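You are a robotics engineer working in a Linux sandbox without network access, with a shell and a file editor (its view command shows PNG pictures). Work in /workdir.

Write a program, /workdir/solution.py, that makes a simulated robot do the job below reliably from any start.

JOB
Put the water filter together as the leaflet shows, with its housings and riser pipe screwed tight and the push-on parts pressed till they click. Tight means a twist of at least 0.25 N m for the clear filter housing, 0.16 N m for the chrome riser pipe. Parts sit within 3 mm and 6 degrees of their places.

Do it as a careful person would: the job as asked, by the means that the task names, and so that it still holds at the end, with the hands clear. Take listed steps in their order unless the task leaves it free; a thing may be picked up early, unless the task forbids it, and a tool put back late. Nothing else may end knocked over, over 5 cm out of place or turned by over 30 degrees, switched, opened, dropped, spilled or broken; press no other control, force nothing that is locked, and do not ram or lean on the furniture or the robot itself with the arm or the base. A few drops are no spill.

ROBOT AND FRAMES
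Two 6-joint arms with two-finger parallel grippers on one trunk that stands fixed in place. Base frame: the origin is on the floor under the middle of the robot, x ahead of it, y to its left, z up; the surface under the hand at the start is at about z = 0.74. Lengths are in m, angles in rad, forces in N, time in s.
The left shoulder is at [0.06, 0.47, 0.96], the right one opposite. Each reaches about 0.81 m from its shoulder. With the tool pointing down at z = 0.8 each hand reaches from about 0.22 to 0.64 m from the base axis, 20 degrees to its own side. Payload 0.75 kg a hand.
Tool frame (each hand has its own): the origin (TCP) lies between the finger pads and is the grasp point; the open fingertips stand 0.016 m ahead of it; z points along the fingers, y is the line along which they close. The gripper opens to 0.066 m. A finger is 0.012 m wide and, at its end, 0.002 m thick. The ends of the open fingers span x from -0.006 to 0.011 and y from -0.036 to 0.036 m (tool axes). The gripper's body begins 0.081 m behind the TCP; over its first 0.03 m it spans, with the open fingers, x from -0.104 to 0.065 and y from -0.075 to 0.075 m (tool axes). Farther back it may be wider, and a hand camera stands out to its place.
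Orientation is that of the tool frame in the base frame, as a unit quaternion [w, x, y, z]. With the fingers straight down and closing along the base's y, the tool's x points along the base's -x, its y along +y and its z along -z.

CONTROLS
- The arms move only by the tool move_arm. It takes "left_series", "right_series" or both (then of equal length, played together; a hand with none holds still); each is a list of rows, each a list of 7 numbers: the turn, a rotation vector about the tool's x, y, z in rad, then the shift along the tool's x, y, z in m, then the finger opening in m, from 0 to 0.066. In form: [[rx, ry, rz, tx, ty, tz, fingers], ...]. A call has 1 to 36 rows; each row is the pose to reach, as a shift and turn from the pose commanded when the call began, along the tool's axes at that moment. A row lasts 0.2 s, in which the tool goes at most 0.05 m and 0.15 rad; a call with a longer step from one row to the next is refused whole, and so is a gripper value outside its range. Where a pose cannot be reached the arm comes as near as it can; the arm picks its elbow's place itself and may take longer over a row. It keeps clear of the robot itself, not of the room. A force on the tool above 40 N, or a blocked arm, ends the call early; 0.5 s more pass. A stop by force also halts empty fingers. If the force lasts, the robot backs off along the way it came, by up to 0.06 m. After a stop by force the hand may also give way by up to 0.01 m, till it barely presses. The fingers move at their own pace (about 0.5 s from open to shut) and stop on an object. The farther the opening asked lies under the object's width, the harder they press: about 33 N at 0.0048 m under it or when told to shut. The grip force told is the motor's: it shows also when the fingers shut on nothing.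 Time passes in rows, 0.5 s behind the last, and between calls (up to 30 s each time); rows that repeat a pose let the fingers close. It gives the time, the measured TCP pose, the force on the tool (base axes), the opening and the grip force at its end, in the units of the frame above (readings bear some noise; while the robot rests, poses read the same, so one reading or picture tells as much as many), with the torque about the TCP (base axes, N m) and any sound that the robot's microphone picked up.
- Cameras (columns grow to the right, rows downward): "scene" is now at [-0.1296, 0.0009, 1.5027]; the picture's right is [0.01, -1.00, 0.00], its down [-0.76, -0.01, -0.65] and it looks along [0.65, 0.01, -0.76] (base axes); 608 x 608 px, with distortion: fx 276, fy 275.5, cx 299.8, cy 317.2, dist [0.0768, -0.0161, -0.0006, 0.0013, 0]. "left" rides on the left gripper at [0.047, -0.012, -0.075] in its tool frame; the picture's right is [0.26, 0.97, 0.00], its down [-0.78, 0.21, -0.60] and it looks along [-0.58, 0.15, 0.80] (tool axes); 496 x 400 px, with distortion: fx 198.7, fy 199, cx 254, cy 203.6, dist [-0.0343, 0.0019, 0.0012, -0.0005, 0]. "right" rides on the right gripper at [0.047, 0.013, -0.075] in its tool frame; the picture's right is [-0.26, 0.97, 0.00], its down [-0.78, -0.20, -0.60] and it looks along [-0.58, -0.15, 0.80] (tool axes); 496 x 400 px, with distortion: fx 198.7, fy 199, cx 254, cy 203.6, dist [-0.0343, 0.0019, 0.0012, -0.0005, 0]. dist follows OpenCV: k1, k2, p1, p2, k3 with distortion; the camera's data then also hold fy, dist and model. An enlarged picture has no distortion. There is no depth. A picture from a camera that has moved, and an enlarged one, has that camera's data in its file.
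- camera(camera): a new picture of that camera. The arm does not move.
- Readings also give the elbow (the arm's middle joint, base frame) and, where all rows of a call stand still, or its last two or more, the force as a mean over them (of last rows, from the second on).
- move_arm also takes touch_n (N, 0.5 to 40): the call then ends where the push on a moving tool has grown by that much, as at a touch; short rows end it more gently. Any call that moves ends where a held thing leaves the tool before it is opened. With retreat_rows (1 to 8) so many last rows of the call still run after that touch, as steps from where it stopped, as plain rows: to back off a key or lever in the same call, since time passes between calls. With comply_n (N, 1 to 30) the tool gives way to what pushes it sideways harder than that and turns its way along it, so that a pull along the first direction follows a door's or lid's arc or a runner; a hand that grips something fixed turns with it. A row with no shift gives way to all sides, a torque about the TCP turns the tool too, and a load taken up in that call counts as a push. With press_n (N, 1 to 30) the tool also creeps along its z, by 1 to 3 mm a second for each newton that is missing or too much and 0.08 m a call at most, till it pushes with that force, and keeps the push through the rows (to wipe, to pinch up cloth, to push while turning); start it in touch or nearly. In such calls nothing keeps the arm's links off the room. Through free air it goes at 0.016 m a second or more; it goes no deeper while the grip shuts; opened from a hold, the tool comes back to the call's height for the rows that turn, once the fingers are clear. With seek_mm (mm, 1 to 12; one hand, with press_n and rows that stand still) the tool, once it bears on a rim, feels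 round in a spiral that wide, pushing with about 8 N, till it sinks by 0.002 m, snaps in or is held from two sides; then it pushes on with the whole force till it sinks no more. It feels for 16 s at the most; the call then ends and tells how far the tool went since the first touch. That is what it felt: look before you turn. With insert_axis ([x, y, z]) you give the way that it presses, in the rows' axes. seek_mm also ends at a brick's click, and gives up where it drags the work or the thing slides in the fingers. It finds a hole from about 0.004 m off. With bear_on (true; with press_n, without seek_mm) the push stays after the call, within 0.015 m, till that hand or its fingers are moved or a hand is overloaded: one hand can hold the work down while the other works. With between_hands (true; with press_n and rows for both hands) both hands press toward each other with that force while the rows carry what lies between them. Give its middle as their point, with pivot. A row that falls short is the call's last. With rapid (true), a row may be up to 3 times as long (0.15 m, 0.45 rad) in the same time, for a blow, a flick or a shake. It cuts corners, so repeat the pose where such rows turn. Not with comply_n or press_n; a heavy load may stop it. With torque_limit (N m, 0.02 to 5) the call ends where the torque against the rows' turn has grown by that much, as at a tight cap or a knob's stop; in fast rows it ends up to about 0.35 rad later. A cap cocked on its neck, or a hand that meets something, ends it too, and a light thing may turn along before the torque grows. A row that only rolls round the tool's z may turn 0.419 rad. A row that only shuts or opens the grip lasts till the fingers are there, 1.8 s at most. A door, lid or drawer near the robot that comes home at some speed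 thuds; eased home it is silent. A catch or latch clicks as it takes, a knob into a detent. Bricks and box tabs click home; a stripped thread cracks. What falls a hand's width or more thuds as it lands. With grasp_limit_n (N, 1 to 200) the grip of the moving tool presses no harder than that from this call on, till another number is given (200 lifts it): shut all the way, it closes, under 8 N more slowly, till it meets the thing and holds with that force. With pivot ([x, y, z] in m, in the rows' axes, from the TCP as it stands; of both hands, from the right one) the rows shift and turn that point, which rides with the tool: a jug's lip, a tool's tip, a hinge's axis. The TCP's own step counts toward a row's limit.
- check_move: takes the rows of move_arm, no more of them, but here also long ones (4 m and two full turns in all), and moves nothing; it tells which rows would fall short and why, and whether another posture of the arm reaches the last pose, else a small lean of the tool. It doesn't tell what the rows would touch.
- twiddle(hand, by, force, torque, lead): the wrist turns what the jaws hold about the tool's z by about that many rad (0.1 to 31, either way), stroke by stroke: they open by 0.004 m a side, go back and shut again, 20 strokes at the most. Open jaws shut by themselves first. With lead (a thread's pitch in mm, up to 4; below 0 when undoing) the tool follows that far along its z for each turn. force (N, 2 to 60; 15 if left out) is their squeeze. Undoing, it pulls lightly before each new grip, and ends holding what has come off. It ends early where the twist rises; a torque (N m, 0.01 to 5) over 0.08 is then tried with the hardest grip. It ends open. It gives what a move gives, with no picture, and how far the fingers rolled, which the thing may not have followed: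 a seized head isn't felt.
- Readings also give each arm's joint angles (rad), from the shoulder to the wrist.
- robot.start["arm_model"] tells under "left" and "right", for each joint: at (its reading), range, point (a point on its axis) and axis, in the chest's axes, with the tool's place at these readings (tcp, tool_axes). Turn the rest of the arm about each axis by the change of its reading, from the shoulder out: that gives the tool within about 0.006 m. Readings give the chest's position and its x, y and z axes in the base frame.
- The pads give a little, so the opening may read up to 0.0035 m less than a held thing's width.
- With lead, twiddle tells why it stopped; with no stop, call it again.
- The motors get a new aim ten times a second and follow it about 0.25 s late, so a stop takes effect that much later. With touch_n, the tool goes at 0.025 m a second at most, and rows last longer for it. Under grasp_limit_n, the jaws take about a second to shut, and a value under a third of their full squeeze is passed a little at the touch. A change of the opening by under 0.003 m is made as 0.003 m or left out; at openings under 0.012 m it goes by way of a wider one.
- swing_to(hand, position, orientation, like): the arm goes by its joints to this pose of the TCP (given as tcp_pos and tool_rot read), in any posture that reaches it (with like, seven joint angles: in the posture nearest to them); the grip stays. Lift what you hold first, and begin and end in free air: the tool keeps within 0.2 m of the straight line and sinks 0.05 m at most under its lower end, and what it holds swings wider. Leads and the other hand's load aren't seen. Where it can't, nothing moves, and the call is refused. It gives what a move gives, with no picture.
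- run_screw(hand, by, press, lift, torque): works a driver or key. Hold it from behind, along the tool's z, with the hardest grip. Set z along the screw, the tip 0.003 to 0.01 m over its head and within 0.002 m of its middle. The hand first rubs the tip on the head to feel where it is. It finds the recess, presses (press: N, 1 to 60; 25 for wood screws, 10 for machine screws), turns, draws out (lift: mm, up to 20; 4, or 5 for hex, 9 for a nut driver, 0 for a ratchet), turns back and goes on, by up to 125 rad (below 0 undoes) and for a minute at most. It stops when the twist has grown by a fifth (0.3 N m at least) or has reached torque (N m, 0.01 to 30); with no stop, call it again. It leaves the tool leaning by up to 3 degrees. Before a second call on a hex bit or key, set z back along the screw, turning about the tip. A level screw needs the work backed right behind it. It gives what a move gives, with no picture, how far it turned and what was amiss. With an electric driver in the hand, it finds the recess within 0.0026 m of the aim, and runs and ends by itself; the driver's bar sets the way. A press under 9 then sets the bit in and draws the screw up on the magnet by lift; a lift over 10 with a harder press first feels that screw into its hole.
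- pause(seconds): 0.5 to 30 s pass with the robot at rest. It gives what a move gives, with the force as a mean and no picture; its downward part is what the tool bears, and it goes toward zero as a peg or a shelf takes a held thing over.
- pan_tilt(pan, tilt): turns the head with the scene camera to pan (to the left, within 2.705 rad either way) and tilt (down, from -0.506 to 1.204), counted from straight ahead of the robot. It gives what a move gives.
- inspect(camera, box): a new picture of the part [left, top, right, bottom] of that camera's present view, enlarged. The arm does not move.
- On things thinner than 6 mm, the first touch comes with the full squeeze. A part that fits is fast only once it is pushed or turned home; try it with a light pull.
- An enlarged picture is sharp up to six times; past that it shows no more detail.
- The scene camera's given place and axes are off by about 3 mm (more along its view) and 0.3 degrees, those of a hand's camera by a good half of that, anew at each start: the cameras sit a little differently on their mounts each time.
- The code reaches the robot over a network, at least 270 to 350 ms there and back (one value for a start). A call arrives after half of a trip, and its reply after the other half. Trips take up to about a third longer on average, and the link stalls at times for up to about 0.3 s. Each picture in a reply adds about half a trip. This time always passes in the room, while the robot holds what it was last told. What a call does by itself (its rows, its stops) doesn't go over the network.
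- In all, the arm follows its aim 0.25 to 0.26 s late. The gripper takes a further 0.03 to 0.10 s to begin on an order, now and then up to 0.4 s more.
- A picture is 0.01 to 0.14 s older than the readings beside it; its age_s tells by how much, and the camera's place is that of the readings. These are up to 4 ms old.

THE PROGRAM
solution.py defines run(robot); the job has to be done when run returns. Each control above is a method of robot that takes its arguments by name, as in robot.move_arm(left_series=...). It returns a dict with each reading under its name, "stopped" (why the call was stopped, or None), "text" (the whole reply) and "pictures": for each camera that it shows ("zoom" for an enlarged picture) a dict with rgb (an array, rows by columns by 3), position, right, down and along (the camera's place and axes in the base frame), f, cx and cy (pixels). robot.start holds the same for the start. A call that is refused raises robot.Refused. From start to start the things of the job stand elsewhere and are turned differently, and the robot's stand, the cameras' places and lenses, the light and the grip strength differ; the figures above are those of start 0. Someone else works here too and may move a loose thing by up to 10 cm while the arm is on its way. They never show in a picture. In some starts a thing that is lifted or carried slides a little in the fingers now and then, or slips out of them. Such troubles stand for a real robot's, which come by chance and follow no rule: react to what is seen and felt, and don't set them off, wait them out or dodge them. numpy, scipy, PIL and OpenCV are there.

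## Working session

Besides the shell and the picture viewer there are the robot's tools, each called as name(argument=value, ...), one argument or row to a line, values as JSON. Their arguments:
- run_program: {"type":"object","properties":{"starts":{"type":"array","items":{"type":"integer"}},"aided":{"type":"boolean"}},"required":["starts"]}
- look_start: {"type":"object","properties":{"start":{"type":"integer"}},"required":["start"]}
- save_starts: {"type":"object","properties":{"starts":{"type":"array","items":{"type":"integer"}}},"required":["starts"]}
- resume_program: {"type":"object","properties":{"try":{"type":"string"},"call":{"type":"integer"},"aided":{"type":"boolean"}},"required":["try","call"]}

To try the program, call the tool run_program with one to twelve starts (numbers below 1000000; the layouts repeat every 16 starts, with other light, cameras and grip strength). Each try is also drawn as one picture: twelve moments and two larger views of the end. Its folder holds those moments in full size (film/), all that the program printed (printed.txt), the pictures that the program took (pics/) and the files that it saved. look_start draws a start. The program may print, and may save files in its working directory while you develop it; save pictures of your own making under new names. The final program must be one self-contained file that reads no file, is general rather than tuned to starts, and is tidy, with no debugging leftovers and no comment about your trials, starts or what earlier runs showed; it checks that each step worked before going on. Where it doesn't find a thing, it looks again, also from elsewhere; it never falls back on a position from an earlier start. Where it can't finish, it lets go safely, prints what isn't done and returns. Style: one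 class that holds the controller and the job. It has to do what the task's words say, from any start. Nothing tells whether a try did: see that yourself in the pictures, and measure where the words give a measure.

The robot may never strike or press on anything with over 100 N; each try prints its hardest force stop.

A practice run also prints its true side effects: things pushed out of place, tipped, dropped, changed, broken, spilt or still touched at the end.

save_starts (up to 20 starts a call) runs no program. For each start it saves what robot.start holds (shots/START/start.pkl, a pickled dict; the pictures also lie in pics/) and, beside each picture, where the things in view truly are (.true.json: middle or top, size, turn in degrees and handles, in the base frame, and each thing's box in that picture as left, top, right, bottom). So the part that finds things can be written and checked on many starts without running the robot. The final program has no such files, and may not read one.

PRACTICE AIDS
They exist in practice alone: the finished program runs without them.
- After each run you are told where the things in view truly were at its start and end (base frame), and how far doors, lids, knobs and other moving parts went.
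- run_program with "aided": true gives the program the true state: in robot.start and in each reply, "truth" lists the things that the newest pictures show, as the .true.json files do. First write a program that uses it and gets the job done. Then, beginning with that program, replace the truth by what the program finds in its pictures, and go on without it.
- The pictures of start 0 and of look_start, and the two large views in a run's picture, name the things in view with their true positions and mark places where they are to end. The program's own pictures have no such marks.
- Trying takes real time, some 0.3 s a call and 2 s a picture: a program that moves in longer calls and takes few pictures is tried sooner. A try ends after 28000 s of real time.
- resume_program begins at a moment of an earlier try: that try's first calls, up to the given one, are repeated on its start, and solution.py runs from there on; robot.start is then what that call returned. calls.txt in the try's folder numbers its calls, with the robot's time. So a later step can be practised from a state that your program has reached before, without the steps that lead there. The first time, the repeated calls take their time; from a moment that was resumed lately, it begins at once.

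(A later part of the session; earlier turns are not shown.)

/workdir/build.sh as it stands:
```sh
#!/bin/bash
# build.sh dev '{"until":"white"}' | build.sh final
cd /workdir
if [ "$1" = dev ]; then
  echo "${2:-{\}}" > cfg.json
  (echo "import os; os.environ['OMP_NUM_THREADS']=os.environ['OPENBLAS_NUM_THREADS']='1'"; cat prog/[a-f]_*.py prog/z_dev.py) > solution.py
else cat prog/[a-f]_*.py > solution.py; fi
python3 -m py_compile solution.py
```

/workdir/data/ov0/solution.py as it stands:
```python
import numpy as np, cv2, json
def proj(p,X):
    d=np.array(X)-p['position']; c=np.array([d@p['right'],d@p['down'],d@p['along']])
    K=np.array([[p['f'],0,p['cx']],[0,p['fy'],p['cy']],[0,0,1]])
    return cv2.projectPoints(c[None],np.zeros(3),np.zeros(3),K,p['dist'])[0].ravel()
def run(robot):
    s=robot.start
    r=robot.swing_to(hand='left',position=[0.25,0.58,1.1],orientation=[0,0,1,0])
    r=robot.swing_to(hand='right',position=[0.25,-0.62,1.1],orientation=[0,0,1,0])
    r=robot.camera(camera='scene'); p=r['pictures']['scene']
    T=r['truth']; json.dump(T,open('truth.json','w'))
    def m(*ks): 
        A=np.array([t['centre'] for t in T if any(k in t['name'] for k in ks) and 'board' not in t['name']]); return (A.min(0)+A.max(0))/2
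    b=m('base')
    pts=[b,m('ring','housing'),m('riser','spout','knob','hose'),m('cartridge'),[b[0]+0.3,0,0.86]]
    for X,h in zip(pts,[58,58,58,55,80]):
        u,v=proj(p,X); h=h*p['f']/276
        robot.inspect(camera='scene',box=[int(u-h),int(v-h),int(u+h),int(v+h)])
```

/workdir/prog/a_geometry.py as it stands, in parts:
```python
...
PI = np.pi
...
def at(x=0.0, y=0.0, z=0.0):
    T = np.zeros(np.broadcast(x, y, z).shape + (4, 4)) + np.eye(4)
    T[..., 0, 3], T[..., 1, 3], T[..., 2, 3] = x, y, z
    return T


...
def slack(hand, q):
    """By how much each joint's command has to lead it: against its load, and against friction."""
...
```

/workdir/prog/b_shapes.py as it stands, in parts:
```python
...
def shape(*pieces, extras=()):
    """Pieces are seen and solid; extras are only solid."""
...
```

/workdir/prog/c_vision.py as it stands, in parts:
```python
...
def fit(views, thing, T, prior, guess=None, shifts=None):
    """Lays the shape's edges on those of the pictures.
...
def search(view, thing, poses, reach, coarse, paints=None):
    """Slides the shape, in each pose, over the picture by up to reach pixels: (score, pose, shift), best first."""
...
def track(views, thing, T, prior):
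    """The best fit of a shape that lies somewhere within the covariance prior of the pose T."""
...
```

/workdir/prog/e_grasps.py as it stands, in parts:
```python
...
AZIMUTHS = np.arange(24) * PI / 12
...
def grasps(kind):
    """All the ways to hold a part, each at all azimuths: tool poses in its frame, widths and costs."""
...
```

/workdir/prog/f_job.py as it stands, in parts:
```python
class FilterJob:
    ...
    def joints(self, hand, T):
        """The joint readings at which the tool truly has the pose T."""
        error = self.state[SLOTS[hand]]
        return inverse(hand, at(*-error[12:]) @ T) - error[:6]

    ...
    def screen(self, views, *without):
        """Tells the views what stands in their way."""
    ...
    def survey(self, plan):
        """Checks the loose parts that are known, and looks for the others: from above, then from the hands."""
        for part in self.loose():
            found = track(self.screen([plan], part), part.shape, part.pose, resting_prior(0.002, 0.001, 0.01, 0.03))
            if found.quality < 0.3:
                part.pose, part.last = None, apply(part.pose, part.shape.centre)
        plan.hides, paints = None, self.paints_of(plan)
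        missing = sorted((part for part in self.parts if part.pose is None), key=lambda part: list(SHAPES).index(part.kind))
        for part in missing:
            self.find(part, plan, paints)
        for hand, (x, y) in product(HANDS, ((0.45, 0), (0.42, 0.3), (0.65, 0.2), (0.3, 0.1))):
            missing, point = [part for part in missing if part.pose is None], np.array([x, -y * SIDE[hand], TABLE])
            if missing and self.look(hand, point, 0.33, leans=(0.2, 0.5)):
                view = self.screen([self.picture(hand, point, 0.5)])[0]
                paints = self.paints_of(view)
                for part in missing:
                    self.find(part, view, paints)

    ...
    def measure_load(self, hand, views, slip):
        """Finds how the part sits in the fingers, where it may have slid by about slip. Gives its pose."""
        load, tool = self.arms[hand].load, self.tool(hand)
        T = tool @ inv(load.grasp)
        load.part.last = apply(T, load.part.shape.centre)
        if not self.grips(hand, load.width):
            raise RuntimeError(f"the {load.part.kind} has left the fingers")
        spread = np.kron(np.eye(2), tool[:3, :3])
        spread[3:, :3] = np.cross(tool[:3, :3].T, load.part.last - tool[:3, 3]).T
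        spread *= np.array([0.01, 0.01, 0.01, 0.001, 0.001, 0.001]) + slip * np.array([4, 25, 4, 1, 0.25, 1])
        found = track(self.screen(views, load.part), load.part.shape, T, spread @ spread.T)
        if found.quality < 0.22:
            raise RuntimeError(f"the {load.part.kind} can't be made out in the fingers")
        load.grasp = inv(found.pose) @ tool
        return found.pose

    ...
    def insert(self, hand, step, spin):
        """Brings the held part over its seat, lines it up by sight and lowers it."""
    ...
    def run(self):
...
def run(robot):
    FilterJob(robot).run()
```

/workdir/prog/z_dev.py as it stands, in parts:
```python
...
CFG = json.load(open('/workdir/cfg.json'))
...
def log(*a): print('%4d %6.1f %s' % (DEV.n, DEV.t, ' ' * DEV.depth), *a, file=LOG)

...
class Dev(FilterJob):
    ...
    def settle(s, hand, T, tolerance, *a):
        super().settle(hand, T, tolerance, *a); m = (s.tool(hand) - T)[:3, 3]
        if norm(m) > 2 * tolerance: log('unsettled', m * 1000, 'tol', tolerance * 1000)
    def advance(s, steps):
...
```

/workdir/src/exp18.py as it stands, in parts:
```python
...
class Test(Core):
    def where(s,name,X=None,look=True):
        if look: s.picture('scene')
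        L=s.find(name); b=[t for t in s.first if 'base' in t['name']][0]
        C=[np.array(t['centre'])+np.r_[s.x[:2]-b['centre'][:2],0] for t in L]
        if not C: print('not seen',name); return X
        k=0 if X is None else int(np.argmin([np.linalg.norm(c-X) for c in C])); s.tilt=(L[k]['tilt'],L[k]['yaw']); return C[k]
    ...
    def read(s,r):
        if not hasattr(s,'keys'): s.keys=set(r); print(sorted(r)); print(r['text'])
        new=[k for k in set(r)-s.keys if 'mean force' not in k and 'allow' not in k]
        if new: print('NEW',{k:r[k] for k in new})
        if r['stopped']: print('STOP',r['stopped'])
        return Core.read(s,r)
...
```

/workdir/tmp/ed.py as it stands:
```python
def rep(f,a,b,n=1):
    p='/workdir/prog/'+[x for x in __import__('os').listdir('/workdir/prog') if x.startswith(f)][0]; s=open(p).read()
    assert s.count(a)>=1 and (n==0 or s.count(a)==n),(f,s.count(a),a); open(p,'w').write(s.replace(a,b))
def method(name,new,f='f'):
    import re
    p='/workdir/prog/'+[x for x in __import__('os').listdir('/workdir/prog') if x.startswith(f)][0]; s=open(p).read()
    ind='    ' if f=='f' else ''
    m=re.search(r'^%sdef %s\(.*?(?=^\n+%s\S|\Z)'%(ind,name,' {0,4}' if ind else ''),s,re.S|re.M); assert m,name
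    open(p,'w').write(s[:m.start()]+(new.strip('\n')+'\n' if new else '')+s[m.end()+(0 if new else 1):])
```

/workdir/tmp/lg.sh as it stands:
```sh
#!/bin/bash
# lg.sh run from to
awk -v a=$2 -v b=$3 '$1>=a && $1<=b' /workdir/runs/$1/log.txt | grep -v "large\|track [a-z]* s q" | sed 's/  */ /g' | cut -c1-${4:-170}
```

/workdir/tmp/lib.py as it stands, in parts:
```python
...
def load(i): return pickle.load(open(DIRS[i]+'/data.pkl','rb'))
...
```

View /workdir/tmp/o.jpg

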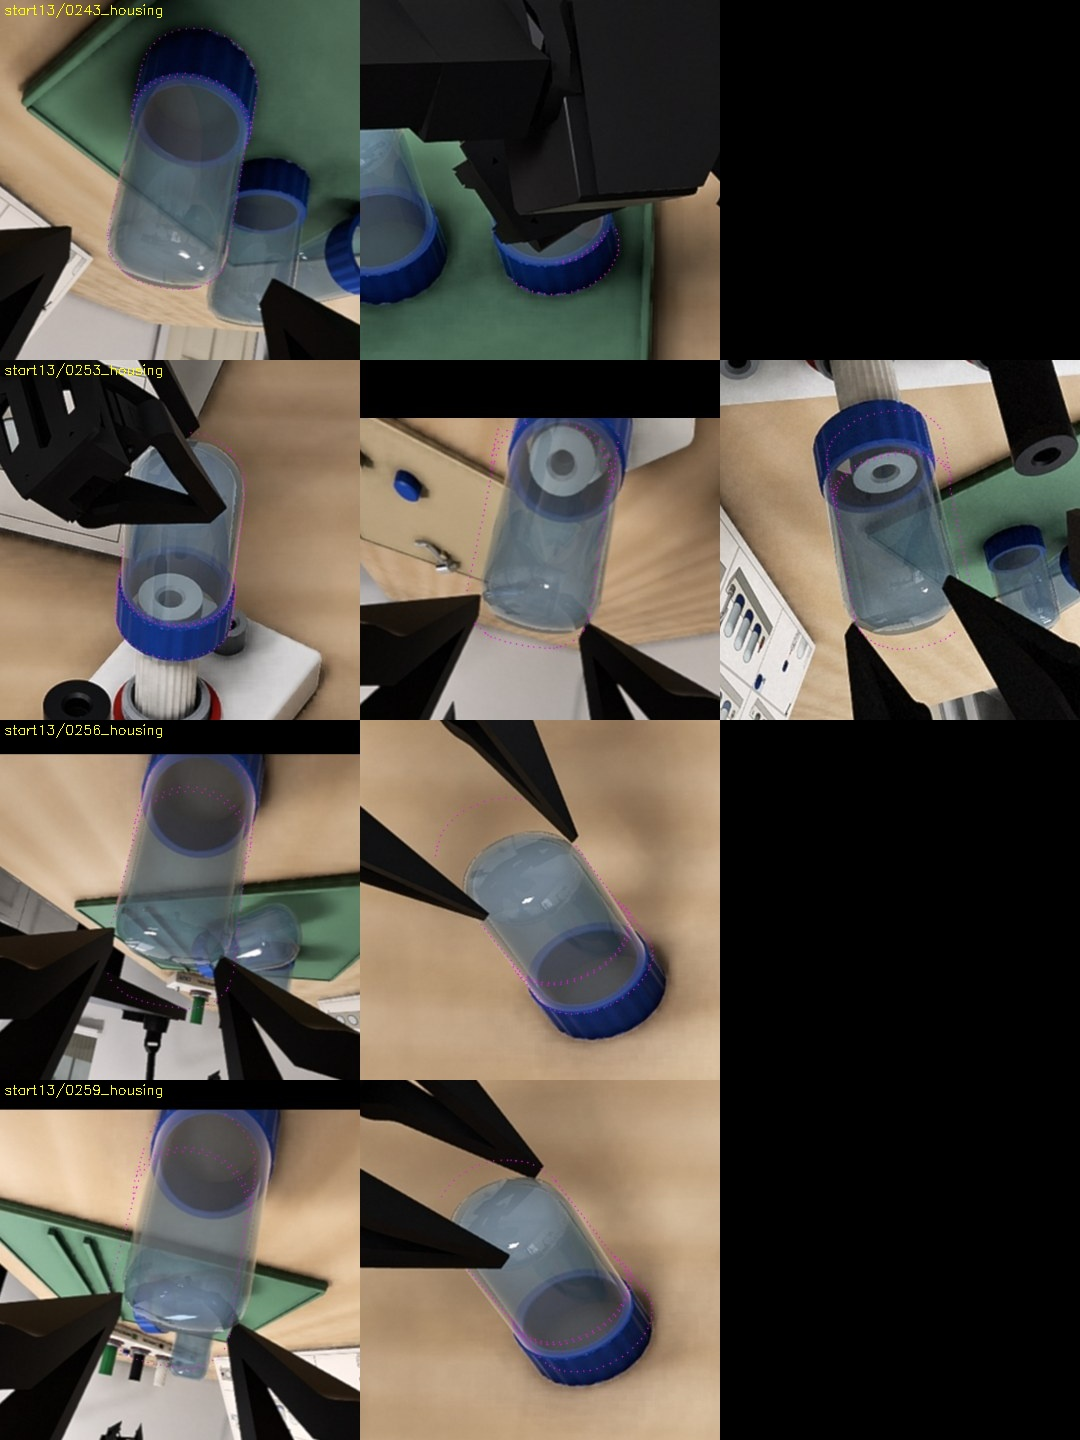

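```bash
cd /workdir && cat > tmp/q1.py <<'EOF'
import glob,re,sys
for f in sorted(glob.glob('runs/04[01]_*/log.txt')):
    L=open(f).read().split('\n'); ctx=None
    for l in L:
        m=re.match(r'\s*(\d+)\s+[\d.]+\s+(\w+)',l)
        if not m: continue
        if m[2] in('insert','put_down','take','seat_of','survey','secure'): ctx=m[2]
        if m[2]=='track' and ctx in('insert','put_down'):
            o=re.search(r'off \[(.*?)\] \[(.*?)\]',l); r=[float(x) for x in o[1].split()]; t=[float(x) for x in o[2].split()]
            q=float(re.search(r' q([\d.]+)',l)[1])
            if max(map(abs,t))>3.5 or max(map(abs,r))>120 or q<.3: print(f[5:16],l[:150])
EOF
python tmp/q1.py
```

```text
040_start0/  245  396.2   track housing slr q0.44 n209 off [-19 -22   0] [  1.7  -1.7 -10.9] d=[ 0.3 -0.6  0.1] tilt 2/3 [-80.   2. 164.] t3 y-137
040_start0/  728 1291.0   track riser slr q0.28 n115 off [19 -3  0] [ 0.1 -0.4 -0.3] d=[ 0.3 -2.5  5.1] tilt 1/5 [138.  -3.  99.] t5 y40
040_start0/  732 1294.8   track riser slr q0.27 n122 off [24 -7  0] [ 0.   3.2 -2.3] d=[0.6 1.3 2.5] tilt 1/4 [138.  -1.  87.] t4 y40
040_start0/  907 1634.0   track spout slr q0.45 n128 off [-30  18 -28] [ 0.5 -0.9 -3.9] d=[-0.3 -0.3 -0.9] tilt 2/3 [139. -22. 150.] t3 y0
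040_start2/  254  403.6   track black slr q0.40 n115 off [ 8 -1  0] [-0.7  0.1 -6.5] d=[-1.   0.6  0.9] tilt 0/0 [ 1. -1. 85.] t0 y44
040_start3/  164  261.1   track ring slr q0.58 n112 off [-62  33  -1] [-0.8  4.2 -0.4] d=[ 0.5 -0.5  0.2] tilt 4/4 [81.  4. 62.] t4 y-95
040_start4/  162  271.1   track ring slr q0.64 n109 off [-8  7 -2] [-2.3  5.7 -1.5] d=[ 0.1 -0.4  0.2] tilt 0/1 [-1. -7. 67.] t1 y154
040_start4/  192  310.2   track ring slr q0.61 n97 off [-24  10  -1] [-3.8  3.5  0.4] d=[-0.2 -0.1 -0.3] tilt 1/2 [-75.  -5.  66.] t2 y-173
040_start4/ 1089 1940.4   track spout slr q0.46 n153 off [-136   59  -48] [ 0.4 -1.1 -3.8] d=[-0.9  0.4 -0.6] tilt 8/10 [139. -21. 148.] t10 y-2
040_start8/  106  174.7   track ring slr q0.60 n107 off [-27  11  -2] [-1.6  6.1 -0.8] d=[0.1 0.6 0.1] tilt 1/2 [ 4. -4. 62.] t2 y176
041_start11  911 1630.7   track spout slr q0.42 n156 off [ -7  12 -14] [ 0.7  2.7 -7.2] d=[ 0.1 -1.  -0.2] tilt 0/1 [136. -24. 147.] t1 y0
041_start12  137  231.6   track ring slr q0.57 n98 off [-25  21  -1] [-2.7  4.5 -0.4] d=[ 0.1 -0.6  0.2] tilt 1/3 [-73.  -3.  66.] t3 y-153
041_start12  194  312.8   track black slr q0.44 n143 off [-1  1  0] [ 1.1  0.8 -3.8] d=[ 0.1  0.3 -0.3] tilt 0/0 [ -0.   0. 102.] t0 y-75
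041_start12  417  690.4   track housing slr q0.43 n223 off [ 0 -7  0] [ 0.3 -1.7 -7.8] d=[-0.2  0.9 -0.6] tilt 0/0 [ 77.   2. 166.] t0 y-155
041_start12 1171 1986.7   track knob slr q0.57 n23 off [  8 -24   0] [ 1.9  1.  -5.3] d=[-0.3  1.8 -0.3] tilt 1/0 [137.   0. 164.] t0 y178
041_start13   78  145.2   track ring slr q0.62 n98 off [-4 15  0] [-0.8  4.   0.7] d=[-0.4 -0.7  0.1] tilt 0/1 [-75.  -4.  66.] t1 y-122
041_start13  190  314.6   track black slr q0.43 n121 off [ 12 -40   0] [ 0.9  0.8 -8.6] d=[-0.4 -0.3 -1. ] tilt 2/2 [ 1. -2. 99.] t2 y-78
041_start13  253  409.9   track housing slr q0.19 n221 off [25 25  1] [ -3.6  -1.6 -27.6] d=[-5.8 -0.1  7.9] tilt 1/2 [-82.   0. 138.] t2 y-170
041_start13  256  417.3     track housing ls q0.20 n148 off [-84  37   0] [ -0.7  -2.5 -16.5] d=[ 4.4  0.6 18.2] tilt 5/0 
041_start13  259  422.2     track housing ls q0.17 n154 off [-71 -10   3] [ -3.9  -8.5 -20. ] d=[-0.7 -5.3 14.1] tilt 4/0 
041_start15  184  293.6   track black slr q0.44 n134 off [35 -4  0] [  1.    0.7 -11.9] d=[ 0.2  0.6 -0. ] tilt 2/2 [-1. -0. 95.] t2 y2
041_start2/  664 1116.0   track housing ls q0.39 n128 off [-22  23   0] [4.2 2.9 1. ] d=[-1.5  0.6  2.1] tilt 1/2 
041_start2/  986 1652.8   track riser slr q0.36 n99 off [43 -4  0] [  0.9   4.2 -10.1] d=[ 0.3  0.1 -0.7] tilt 2/2 [136.   3.  92.] t2 y-71
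041_start3/ 1285 2146.5   track spout rs q0.42 n16 off [-2  5  0] [-0.  -0.8 -5.7] d=[-0.5 -0.2 -3.5] tilt 89/93 
041_start5/  122  219.0   track ring slr q0.58 n96 off [-20  31   0] [-2.4  4.  -1.4] d=[0.3 0.2 0.5] tilt 2/3 [ 3. -1. 64.] t3 y-124
041_start5/  279  455.5   track white slr q0.44 n172 off [-10   0   0] [ 0.2 -0.4 -4.3] d=[ 0.7 -0.2 -0.4] tilt 0/0 [-76.  -1. 102.] t0 y-95
041_start5/  311  507.7   track housing slr q0.43 n157 off [-44  -9   0] [ 0.3 -1.3 -3.6] d=[0.  0.1 0.4] tilt 3/3 [ -1.   2. 170.] t3 y-170
041_start9/  153  259.4   track ring slr q0.56 n105 off [-10  44   1] [-0.8  4.5 -0.4] d=[-0.3 -0.3  0.5] tilt 2/3 [75.  3. 62.] t3 y139
```

```bash
cd /workdir && tmp/lg.sh 041_start12 905 935 200; echo; tmp/lg.sh 041_start5 655 760 160; echo;  tmp/lg.sh 041_start3 940 960 260
```

```text
 908 1507.9 secure connector
 908 1507.9 seat_of connector 0.0325
 911 1507.9 track connector slr q0.58 n58 off [-5 -1 0] [-0.1 0.5 -0.7] d=[-1. -0.5 -0.7] tilt 0/0 [-137. -0. 54.] t0 y95
 911 1507.9 === ADVANCE riser cpu 82 ([0.475, -0.031, 0.764], 162.0)
 911 1507.9 PLAN riser 0.138 right 2.0 lean1.2d az-0.3 z72 spin 3.40 0.1s
 911 1507.9 take 
 914 1517.4 track riser rs q0.28 n108 off [ -2 -2 -19] [ 0.8 0.2 -1. ] d=[-3.6 1.9 3.3] tilt 97/96 
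 914 1517.4 MISHAP the riser isn't where it was
 914 1517.4 recover
 925 1527.0 survey 
 927 1538.5 locate riser sr 2.23 d=[-3.5 1.3 1. ] tilt 96/96
 927 1538.5 === ADVANCE riser cpu 87 ([0.475, -0.031, 0.764], 162.0)
 927 1538.5 PLAN riser 0.138 right 3.2 lean1.2d az0.3 z73 spin 2.88 0.1s
 927 1538.5 take 
 930 1544.4 track riser rs q0.32 n108 off [ 2 4 -10] [ 1.3 -0.2 -0.1] d=[-2.2 1.1 0.9] tilt 97/96 
 935 1552.2 grip 0.0148 31.7

 656 1150.4 track housing ls q0.45 n38 off [-19 -38 0] [ 2.4 -1.3 -0.1] d=[-0.4 -0.4 0.7] tilt 2/3 
 661 1159.6 === ADVANCE housing cpu 82 ([0.517, -0.038, 0.764], 148.0)
 661 1159.6 PLAN housing -0.078 right 0.6 lean0.6u az0.0 z62 spin -1.57 0.1s
 661 1159.6 take 
 665 1173.9 track housing rs q0.49 n64 off [3 5 0] [ 1.1 -0.2 0.6] d=[-0.2 0. 1.1] tilt 0/0 
 669 1180.7 unsettled [-0.1 -0.3 -2.7] tol 1.2
 671 1184.2 grip 0.0493 32.7
 672 1186.0 insert right housing -1.5707963267948966
 678 1209.5 unsettled [ 0.2 -0.2 -8.7] tol 2.0
 680 1209.5 track housing sr q0.45 n97 off [ 3 14 0] [-0.5 0.4 0.5] d=[-0. -0.5 -0.4] tilt 1/1 [-77. -1. 166.] t1 y33
 682 1214.0 unsettled [-0.9 0.2 -8.2] tol 2.0
 685 1215.3 track housing sr q0.46 n94 off [-1 1 0] [ 0.1 -0.2 -0.2] d=[-0.3 -0.2 -0. ] tilt 0/1 [-77. -1. 163.] t1 y35
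 687 1220.2 unsettled [-0.9 -1. -7.5] tol 2.0
 689 1220.2 track housing sr q0.42 n64 off [0 7 0] [-0.1 0.3 -0.6] d=[-0.8 -0. 0. ] tilt 0/1 [-78. -0. 89.] t1 y33
 694 1228.4 unsettled [-1.2 0.4 -1.8] tol 0.9
 694 1228.4 lower right housing 
 696 1231.5 press 3 dz [1.2 0.8 0.7] F [-1.5 -1.2 9.4] op 0.0493
 700 1237.2 secure housing
 700 1237.2 seat_of housing 0.0425
 702 1237.2 track housing sr q0.44 n119 off [5 3 0] [ 2.9 0.4 -0. ] d=[ 0.1 -1. -0. ] tilt 0/0 [-80. -3. 88.] t0 y33
 705 1246.0 track housing sr q0.41 n153 off [-2 -3 0] [2.4 0.5 0.2] d=[-0.4 -0.8 0.2] tilt 0/0 [-80. -3. 88.] t0 y33
 705 1246.0 turn housing 17.8
 705 1246.0 strokes right lean0.8u az0.0 z59 0.5 cost 4.8
 712 1260.8 unsettled [-0.8 -0.2 -6.8] tol 2.0
 715 1265.1 unsettled [-0.1 -0.2 -5.4] tol 1.5
 716 1266.9 grip 0.0494 17.8
 722 1276.2 unsettled [-1. -0.4 -3.9] tol 1.5

 942 1563.4 track connector sr q0.52 n25 off [ 7 45 0] [ 0.1 -0.1 0.4] d=[ 2.6 -1. 0.5] tilt 2/4 [-137. 3. 71.] t4 y142
 945 1566.3 track connector sr q0.54 n25 off [0 7 0] [-0.1 -0.1 0.1] d=[ 2.2 -1.1 0.1] tilt 0/1 [-135. 3. 73.] t1 y142
 946 1569.1 lower right connector 
 948 1572.8 press 4 dz [ 2. -1.5 0.9] F [-1.3 -3.6 7.3] op 0.0165
 949 1574.7 press 9 dz [ 2.3 -1.2 0.4] F [-2.7 -4.6 14.2] op 0.0165
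 950 1576.5 press 14 dz [ 2.8 -0.9 0.3] F [-4.7 -7.8 21.6] op 0.0165
 951 1578.4 HEARD snap
 951 1578.4 press 19 dz [ 2.7 -1.1 -0.7] F [-4. -2.7 21.4] op 0.0165
 955 1584.0 STOP move_arm None | right hand out of reach, approached as far as the arm can: row 5 (row 5: the arm would meet the robot's body; short by 0.009 m and 0.0 rad)
 956 1585.1 recover
```

```bash
cd /workdir && sed -n 60,245p prog/a_geometry.py; grep -B1 "isn't where it was" runs/04[01]*/log.txt | grep track | cut -c1-140; grep -h -A1 " take $" runs/04[01]*/log.txt | grep track | awk '{print $4,$6}' | sort | awk '{a[$1]=a[$1]" "substr($2,4)} END{for(k in a) print k, substr(a[k],1,60)}'
```

```text
inv = np.linalg.inv


def apply(T, points):
    return points @ np.swapaxes(T[..., :3, :3], -1, -2) + (T[:3, 3] if T.ndim == 2 else T[..., None, :3, 3])


def norm(v):
    return np.linalg.norm(v, axis=-1)


def unit(v):
    return v / (norm(v)[..., None] + 1e-12)


def bearing(v):
    return np.arctan2(v[..., 1], v[..., 0])


def wrap(angle):
    return (angle + PI) % (2 * PI) - PI


def about(point, turn):
    """A turn, given in the base's axes, about a point."""
    return at(*point) @ turn @ at(*-point)


def between(A, B, step, turn=0.1):
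    """Poses along the straight way from A to B, without A."""
    rotation, shift = size_of(B @ inv(A))[:3], B[:3, 3] - A[:3, 3]
    count = int(max(1, norm(shift) / step, norm(rotation) / turn)) + 1
    return np.array([about(A[:3, 3], nudge(np.r_[rotation, shift] * k / count)) @ A for k in range(1, count + 1)])


def strides(poses):
    """How many rows of a move each step from one pose to the next takes up."""
    steps = size_of(inv(poses[:-1]) @ poses[1:])
    return np.maximum(norm(steps[:, :3]) / 0.138, norm(steps[:, 3:]) / 0.045)


def over(value):
    return np.maximum(value, 0)


def grid(*axes):
    return np.stack(np.meshgrid(*axes, indexing="ij"), -1).reshape(-1, len(axes))


def aim(heading, lean, roll=0.0):
    """Tool leaning from straight down toward heading. With roll 0 its camera is underneath."""
    return rz(heading) @ ry(PI - lean) @ rz(roll)


# ---------------------------------------------------------------- arms

HANDS = ("left", "right")
OTHER = {"left": "right", "right": "left"}
SIDE = {"left": -1, "right": 1}
SHOULDER = {"left": np.array([0.06, 0.47, 0.96]), "right": np.array([0.06, -0.47, 0.96])}
JOINT_LOW = np.array([-1.9, -1.75, 0.5, -2.95, 0.2, -2.97])
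JOINT_HIGH = np.array([1.9, 1.19, 3.0, 2.95, 2.1, 2.97])
STIFFNESS = np.array([72, 255, 380, 100, 130, 10])
WIDE = 0.066


def links(hand, q):
    """Frames of the upper arm, the forearm, the wrist and the tool."""
    side = SIDE[hand]
    upper = at(*SHOULDER[hand]) @ rz(side * q[..., 0]) @ ry(q[..., 1])
    fore = upper @ at(0.06, 0, 0.3) @ ry(q[..., 2] - PI / 2)
    wrist = fore @ at(0.3) @ rx(side * q[..., 3]) @ ry(q[..., 4])
    return upper, fore, wrist, wrist @ rx(side * q[..., 5]) @ at(0.2) @ ry(PI / 2)


def forward(hand, q):
    return links(hand, q)[3]


def inverse(hand, T):
    """Joint angles with the elbow up and the wrist bent forward; NaN beyond the arm's length."""
    side = SIDE[hand]
    wrist = T[..., :3, 3] - 0.2 * T[..., :3, 2] - SHOULDER[hand]
    upper, fore, slant = np.hypot(0.06, 0.3), 0.3, np.arctan2(0.06, 0.3)
    span = np.where(norm(wrist) < upper + fore, np.maximum(norm(wrist), 0.05), np.nan)
    shoulder = (np.arctan2(norm(wrist[..., :2]), wrist[..., 2]) - slant
                - np.arccos((upper ** 2 + span ** 2 - fore ** 2) / (2 * upper * span)))
    elbow = PI + slant - np.arccos((upper ** 2 + fore ** 2 - span ** 2) / (2 * upper * fore))
    M = ry(PI / 2 - shoulder - elbow) @ rz(-bearing(wrist)) @ T @ ry(-PI / 2)
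    return np.stack([side * bearing(wrist), shoulder, elbow,
                     side * np.arctan2(M[..., 1, 0], -M[..., 2, 0]),
                     np.arccos(np.clip(M[..., 0, 0], -1, 1)),
                     side * np.arctan2(M[..., 0, 1], M[..., 0, 2])], -1)


def strain(q):
    """How awkward a posture is; infinite where the joints can't take it."""
    cost = (over(0.9 - q[..., 2]) * 4 + over(0.45 - q[..., 4]) * 5 + over(q[..., 4] - 1.8) * 3
            + over(abs(q[..., 3]) - 1.2) * 0.6 + over(abs(q[..., 5]) - 2.6) * 2 + over(q[..., 1] - 1.05) * 6)
    return np.where(((q > JOINT_LOW) & (q < JOINT_HIGH)).all(-1), cost, np.inf)


def nearest_hand(point):
    return min(HANDS, key=lambda hand: norm(point - SHOULDER[hand]))


def skeleton(hand, q):
    """Points that lie within some centimetres of all of the forearm and the gripper."""
    _, fore, _, tool = links(hand, q)
    gripper = np.array([[0, 0, -20], [0, 0, -150], [0, 55, -85], [0, -55, -85], [-80, 0, -110], [40, 0, -80]]) / 1000
    return np.concatenate([apply(fore, grid([0, 0.1, 0.2, 0.3], [0], [0])), apply(tool, gripper)], -2)


def joint_axes(hand, q):
    upper, fore, wrist, tool = links(hand, q)
    side = SIDE[hand]
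    axes = [side * UP, upper[:3, 1], fore[:3, 1], side * fore[:3, 0], wrist[:3, 1], side * wrist[:3, 0]]
    return np.array(axes), np.array([T[:3, 3] for T in (upper, upper, fore, wrist, wrist, wrist)]), tool


def jacobian(hand, q):
    """Turn and shift of the tool for each joint's turn."""
    axes, points, tool = joint_axes(hand, q)
    return np.vstack([axes.T, np.cross(axes, tool[:3, 3] - points).T])


def slack(hand, q):
    """By how much each joint's command has to lead it: against its load, and against friction."""
    axes, points, tool = joint_axes(hand, q)
    masses = [(0.8, points[1] + 0.75 * (points[2] - points[1]), 1),
              (0.75, points[2] + 0.62 * (points[3] - points[2]), 2),
              (0.85, apply(tool, np.array([-0.01, 0, -0.115])), 5)]
    load = sum((axes * np.cross(centre - points, -9.81 * mass * UP)).sum(1) * (np.arange(6) <= last)
               for mass, centre, last in masses)
    sag = np.array([0, 4.2, 0, 0, 0, 0]) - np.array([0, 3.15, 1.7, 12, 12, 12]) * load
    friction = np.array([1.7, 7.4, 5, 4, 4.8, 2.8]) + np.array([0, 0.85, 0.6, 0, 0, 0]) * abs(load)
    return sag / 1000, friction / 1000


# The gripper's body as boxes in the tool frame (mm): x from, x to, half width in y, z from, z to.
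GRIPPER = np.array([[-39, 31, 24, -100, -56], [-27, 27, 77, -98, -70], [25, 63, 25, -92, -66],
                    [-113, -35, 27, -132, -91], [-32, 32, 32, -215, -98]]) / 1000


def finger_section(z):
    """A finger's extent in x and its thickness at this place along the tool."""
    back = np.clip((0.016 - z) / 0.064, 0, 1)
    return -0.002 - 0.025 * back, 0.008 + 0.019 * back, np.minimum(0.002 + 0.0346 * back, 0.03)


def in_gripper(points, opening, margin):
    x, y, z = points[..., 0], abs(points[..., 1]), points[..., 2]
    low, high, thick = finger_section(z)
    hit = ((z < 0.016 + margin) & (z > -0.07) & (x > low - margin) & (x < high + margin)
           & (y > opening / 2 - margin) & (y < opening / 2 + thick + margin))
    for x0, x1, half, z0, z1 in GRIPPER + 2 * margin * np.array([-1, 1, 1, -1, 1]):
        hit |= (x > x0) & (x < x1) & (y < half) & (z > z0) & (z < z1)
    return hit


def finger_points(play):
    """Points of the shut fingers and of the room that they take when opened by play."""
    points = []
    for z in np.array([16, 11, 4, -4, -13, -24, -36, -48, -60]) / 1000:
        low, high, thick = finger_section(z)
        ys = np.array([1e-6, (play / 2 + thick) / 2, play / 2 + thick])
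        points.append(grid(np.linspace(low, high, 3), np.r_[ys, -ys], [z]))
    return np.concatenate(points)


def body_points():
    points = []
    for x0, x1, half, z0, z1 in GRIPPER:
        low, high = np.array([x0, -half, z0]), np.array([x1, half, z1])
        box = grid(*[np.linspace(a, b, int((b - a) / 0.028) + 2) for a, b in zip(low, high)])
        points.append(box[(np.isclose(box, low) | np.isclose(box, high)).any(1)])
    return np.concatenate(points)


PLAY = 0.012
FINGERS, BODY = finger_points(PLAY), body_points()
FOREARM = grid(np.linspace(0.05, 0.33, 9), [-0.035, 0, 0.035], [-0.035, 0.035])


def fingers_at(width):
    return FINGERS + np.sign(FINGERS) * [0, 0.5, 0] * np.asarray(width)[..., None, None]
runs/040_start7/log.txt- 587  995.9   track housing ls q0.09 n135 off [ -8 -14   0] [ -6.9 -22.3  -1.7] d=[ -6.4 -21.5   0.4] tilt 1/0 
runs/041_start12/log.txt- 914 1517.4   track riser rs q0.28 n108 off [ -2  -2 -19] [ 0.8  0.2 -1. ] d=[-3.6  1.9  3.3] tilt 97/96 
white  34 35 36 36 37 40 41 41 42 43 43 44 44 44 44 47 47 48 49
connector  42 45 46 47 47 48 49 50 50 51 51 52 52 54 55 55 56 57 57 57
ring  44 45 45 46 54 54 54 54 54 54 54 55 55 55 55 56 56 56 56 56
spout  34 35 38 39 41 41 41 41 42 42 42 44 44 44 44 45 45 47 47 47
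riser  28 31 31 32 33 34 35 36 38 40 41 42 43 43 44 44 45 45 45 45
knob  53 60 63 63 63 64 65 65 66 66 66 67 67 67 67 68 69 70
black  45 45 46 46 46 47 48 48 48 48 49 49 49 50 51 52
housing  09 36 37 37 40 41 41 41 41 42 42 42 42 42 43 43 43 43 44 44
green  34 37 44 46 46 47 48 48 48 49 49 50 52 52 53 53 55 56 57
```

```bash
cd /workdir && cat > tmp/p2.py <<'EOF'
import sys; sys.path.insert(0,'/workdir/tmp')
from ed import *
rep('f', """        if found.quality < 0.3:
            part.pose, part.last, part.missed""", """        if found.quality < 0.27 - 0.02 * min(len(part.missed), 3):
            part.pose, part.last, part.missed""")
rep('f', """        found = track(self.screen(views, load.part), load.part.shape, T, spread @ spread.T)
        if found.quality < 0.22:
""", """        views, fits = self.screen(views, load.part), []
        for slid in (0, 0.012, 0.024, -0.012, 0.036):
            if abs(slid) < 0.8 * load.part.shape.radius and all(worth < 0.3 for worth, _ in fits):
                found = track(views, load.part.shape, at(z=-slid) @ T, spread @ spread.T)
                fits.append((found.quality - 0.05 * bool(slid), found))
        worth, found = max(fits, key=lambda fit: fit[0])
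        if worth < 0.22:
""")
rep('z', """log('unsettled', m * 1000, 'tol', tolerance * 1000)""", """log('unsettled', m * 1000, 'tol', tolerance * 1000, 'q', np.round(s.arms[hand].q * 100), 'err', (s.arms[hand].q - s.joints(hand, T)) * 1000, 'bias', s.arms[hand].bias * 1000, 'lead', (s.arms[hand].command - s.arms[hand].q - slack(hand, s.arms[hand].q)[0]) * 1000)""")
EOF
python tmp/p2.py
cat > tmp/e31.py <<'EOF'
def experiment(s):
    global best_pair
    old = best_pair
    def best_pair(kind, picks, places, swivel):
        if kind != 'spout' or swivel == np.inf: return old(kind, picks, places, swivel)
        poses, widths, costs = grasps(kind)
        spins = (AZIMUTHS - AZIMUTHS[:, None] + PI / 2) % (2 * PI) - PI / 2
        turning = np.where((spins > CFG['lo']) & (spins < CFG['hi']), 0, np.inf)
        totals = {hand: (costs + picks[hand])[:, :, None] + places[hand][:, None] + turning for hand in picks if hand in places}
        hand = min(totals, key=lambda hand: totals[hand].min())
        k, before, after = np.unravel_index(totals[hand].argmin(), totals[hand].shape)
        return {"cost": totals[hand].min(), "hand": hand, "grasp": poses[k, before], "width": widths[k], "spin": spins[before, after]}
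    s.run()
EOF
./build.sh dev '{"resume":"/workdir/runs/041_start10/st/1127.pkl","exp":"/workdir/tmp/e31.py","lo":1.0,"hi":2.2}'
```

```text
(no output)
```

resume_program(
  try="041_start10",
  call=1127,
  aided=true,
)

```text
start 10: the program ran to its end; ended at 2072 s after 123 calls; force stops 0; side effects: none; picture: runs/043_start10/film.png
truly, at the start (base frame, m): white filter base middle [0.462, 0.039, 0.764], turned 23.0 degrees; red seal ring middle [0.361, 0.455, 0.757], turned 91.0 degrees; white sediment cartridge middle [0.646, -0.173, 0.78], turned 114.0 degrees; red seal ring middle [0.362, 0.377, 0.757], turned 91.0 degrees; black carbon cartridge middle [0.534, -0.128, 0.78], turned -10.0 degrees; red seal ring middle [0.364, 0.299, 0.757], turned 91.0 degrees; green mineral cartridge middle [0.54, -0.208, 0.788], turned 108.0 degrees; clear filter housing middle [0.451, 0.451, 0.774], turned -179.0 degrees; clear filter housing middle [0.462, 0.379, 0.774], turned 163.0 degrees; clear filter housing middle [0.494, 0.301, 0.793], turned 91.0 degrees; chrome riser pipe middle [0.316, -0.314, 0.759], turned -11.0 degrees; chrome swivel spout middle [0.318, -0.409, 0.757], turned -39.0 degrees; blue tap knob middle [0.392, -0.339, 0.756], turned -38.0 degrees; orange hose connector middle [0.319, -0.196, 0.76], turned -174.0 degrees; beige cartridge board middle [0.422, -0.311, 0.751], turned -89.0 degrees; green housing board middle [0.432, 0.378, 0.747], turned -89.0 degrees
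truly, at the end (base frame, m): white filter base middle [0.446, 0.074, 0.764], turned 38.0 degrees; red seal ring middle [0.384, 0.026, 0.772], turned 125.0 degrees; white sediment cartridge middle [0.385, 0.026, 0.81], turned 152.0 degrees; red seal ring middle [0.447, 0.074, 0.772], turned 126.0 degrees; black carbon cartridge middle [0.446, 0.075, 0.81], turned 27.0 degrees; red seal ring middle [0.507, 0.122, 0.772], turned 127.0 degrees; green mineral cartridge middle [0.507, 0.123, 0.81], turned 42.0 degrees; clear filter housing middle [0.446, 0.074, 0.819], turned 137.0 degrees; clear filter housing middle [0.385, 0.026, 0.819], turned -129.0 degrees; clear filter housing middle [0.507, 0.122, 0.819], turned 19.0 degrees; chrome riser pipe middle [0.555, 0.159, 0.814], turned -68.0 degrees; chrome swivel spout middle [0.579, 0.163, 0.865], turned 99.0 degrees; blue tap knob middle [0.555, 0.159, 0.882], turned -41.0 degrees; orange hose connector middle [0.339, -0.01, 0.794], turned -71.0 degrees
The water filter is assembled.
```

```bash
cd /workdir && cut -c1-220 runs/043_start10/log.txt
```

```text
1128    0.0  === ADVANCE spout cpu 2
1128    0.0  strokes left lean0.4d az0.0 z47 1.8 cost 1.2
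1128    0.0  strokes left lean0.4d az0.0 z47 1.8 cost 1.2
1128    0.0  PLAN spout 0.138 right 6.2 lean1.4u az3.1 z5 spin 0.00 rest 7.1s
1128    0.0  take 
1131 1866.2   track spout rs q0.39 n100 off [59  5 34] [ 0.7  1.  -1.4] d=[-0.7  0.4 -3.6] tilt 89/90 
1136 1874.3   grip 0.0228 32.8
1137 1876.2  put_down right 
1140 1880.5   track spout rs q0.44 n44 off [ -7 -10   3] [ 2.2 -0.  -2.3] d=[ 2.   1.  -5.7] tilt 90/90 
1145 1888.7  === ADVANCE spout cpu 10 ([0.446, 0.074, 0.764], 38.0)
1145 1888.7  strokes left lean0.4d az0.0 z47 1.8 cost 1.2
1145 1888.7  PLAN spout 0.138 left 3.0 lean1.0u az-2.6 z23 spin 1.05  0.2s
1145 1888.7  take 
1149 1898.9   track spout ls q0.39 n68 off [ -5 -12 -64] [-1.8 -4.3  0.4] d=[ 0.1 -1.2  0.5] tilt 90/90 
1154 1907.0   grip 0.0224 33.4
1155 1908.8  insert left spout 1.0471975511965979
1162 1927.4   track spout sl q0.43 n87 off [ 59  48 -18] [ 0.  -0.5 -2.9] d=[-0.4 -0.2 -1.2] tilt 4/5 [161. -10. 152.] t5 y58
1166 1931.7   track spout sl q0.45 n91 off [6 2 1] [ 0.2 -0.1  0. ] d=[ 0.1  0.4 -1.7] tilt 0/0 [157. -11. 144.] t0 y60
1169 1937.3   lower left spout 
1171 1940.9    press 4 dz [ 1.1  0.1 -0.5] F [ 0.9 -0.4  5.6] op 0.0224
1172 1942.7    press 9 dz [ 1.   0.  -0.7] F [-1.6  1.   9.7] op 0.0224
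1173 1944.6    press 14 dz [ 1.  -0.1 -0.8] F [-0.5 -0.1 14.7] op 0.0224
1174 1946.4    HEARD snap
1174 1946.4    press 19 dz [ 0.6 -0.2 -1.9] F [ 0.7 -0.8 17.8] op 0.0224
1178 1951.7  secure spout
1178 1951.7   seat_of spout 0.1065
1180 1951.7    track spout sl q0.49 n113 off [ 3 -5  6] [ 0.2  0.2 -1. ] d=[-0.6  0.7 -1.1] tilt 0/0 [159. -13. 125.] t0 y59
1180 1951.7   turn spout  1.0539851289712272
1180 1951.7    strokes left lean0.4d az0.0 z47 1.8 cost 1.2
1189 1968.8    grip 0.0054 33.1
1193 1976.1    turned spout dz 0.0 twist |-0.01|
1193 1976.1   seat_of spout 0.1065
1195 1976.1    track spout sl q0.33 n108 off [ 5 -2  7] [ 0.1  0.4 -1.6] d=[ -9.6 -22.1  -1.8] tilt 0/0 [160. -12. 125.] t0 y59
1195 1976.1  === ADVANCE knob cpu 15 ([0.446, 0.074, 0.764], 38.0)
1195 1976.1  PLAN knob 0.138 right 2.7 lean0.0d az0.0 z21 spin 0.00 rest 1.3s
1195 1976.1  take 
1198 1983.0   track knob rs q0.69 n39 off [20 12  0] [-1.8  1.1  0.6] d=[-2.5  1.1 -1. ] tilt 1/0 
1203 1990.8   grip 0.0245 32.7
1204 1992.7  put_down right 
1207 1996.5   track knob rs q0.62 n12 off [  0 -10   0] [-0.1  0.3 -0.9] d=[-2.3  1.1 -0.6] tilt 0/1 
1212 2004.8  === ADVANCE knob cpu 17 ([0.446, 0.074, 0.764], 38.0)
1212 2004.8  PLAN knob 0.138 left 1.0 lean0.4d az-1.3 z21 spin -0.79  0.1s
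1212 2004.8  take 
1216 2013.2   track knob ls q0.68 n26 off [5 2 0] [ 0.9 -1.2  2.6] d=[-0.4 -0.3  2.6] tilt 0/0 
1220 2019.4   unsettled [-2.3  2.1 -0.7] tol 1.2 q [116.  92. 105.  12.  82. -16.] err [ 0.1 -5.5 11.7  8.9  1.5 -8.1] bias [ 0.4  8.  -8.  -5.7  6.3  7.6] lead [  2.1  29.2 -27.1  -8.   10.   10.4]
1222 2022.3   grip 0.0245 32.6
1223 2024.1  insert left knob -0.7853981633974483
1230 2041.4   track knob sl q0.69 n24 off [-30  -4   0] [ 0.4 -1.4 -1. ] d=[ 0.3  0.8 -1.9] tilt 1/0 [138.  -1. 171.] t0 y-82
1234 2045.5   track knob sl q0.67 n25 off [0 0 0] [-0.2  0.3  0.2] d=[ 0.2  0.8 -1.7] tilt 0/1 [138.  -2. 162.] t1 y-83
1239 2053.2   lower left knob 
1241 2056.9    press 4 dz [ 0.8 -0.3  1.3] F [ 5.  -1.3  9.3] op 0.0245
1242 2058.7    press 9 dz [0.5 0.1 0. ] F [-8.1  4.4 11.2] op 0.0245
1243 2060.6    HEARD snap
1243 2060.6    press 14 dz [ 0.8  0.3 -1.1] F [-6.8  4.1 15. ] op 0.0245
1247 2066.1  secure knob
1247 2066.1   seat_of knob 0.133
1249 2066.1    track knob sl q0.70 n40 off [-4  6  0] [0.1 0.2 0.3] d=[-0.4  0.4 -0.7] tilt 0/0 [138.  -0. 142.] t0 y-79
1249 2066.1  finish
1250 2072.0  END cpu 20 mem 180 undone []
```

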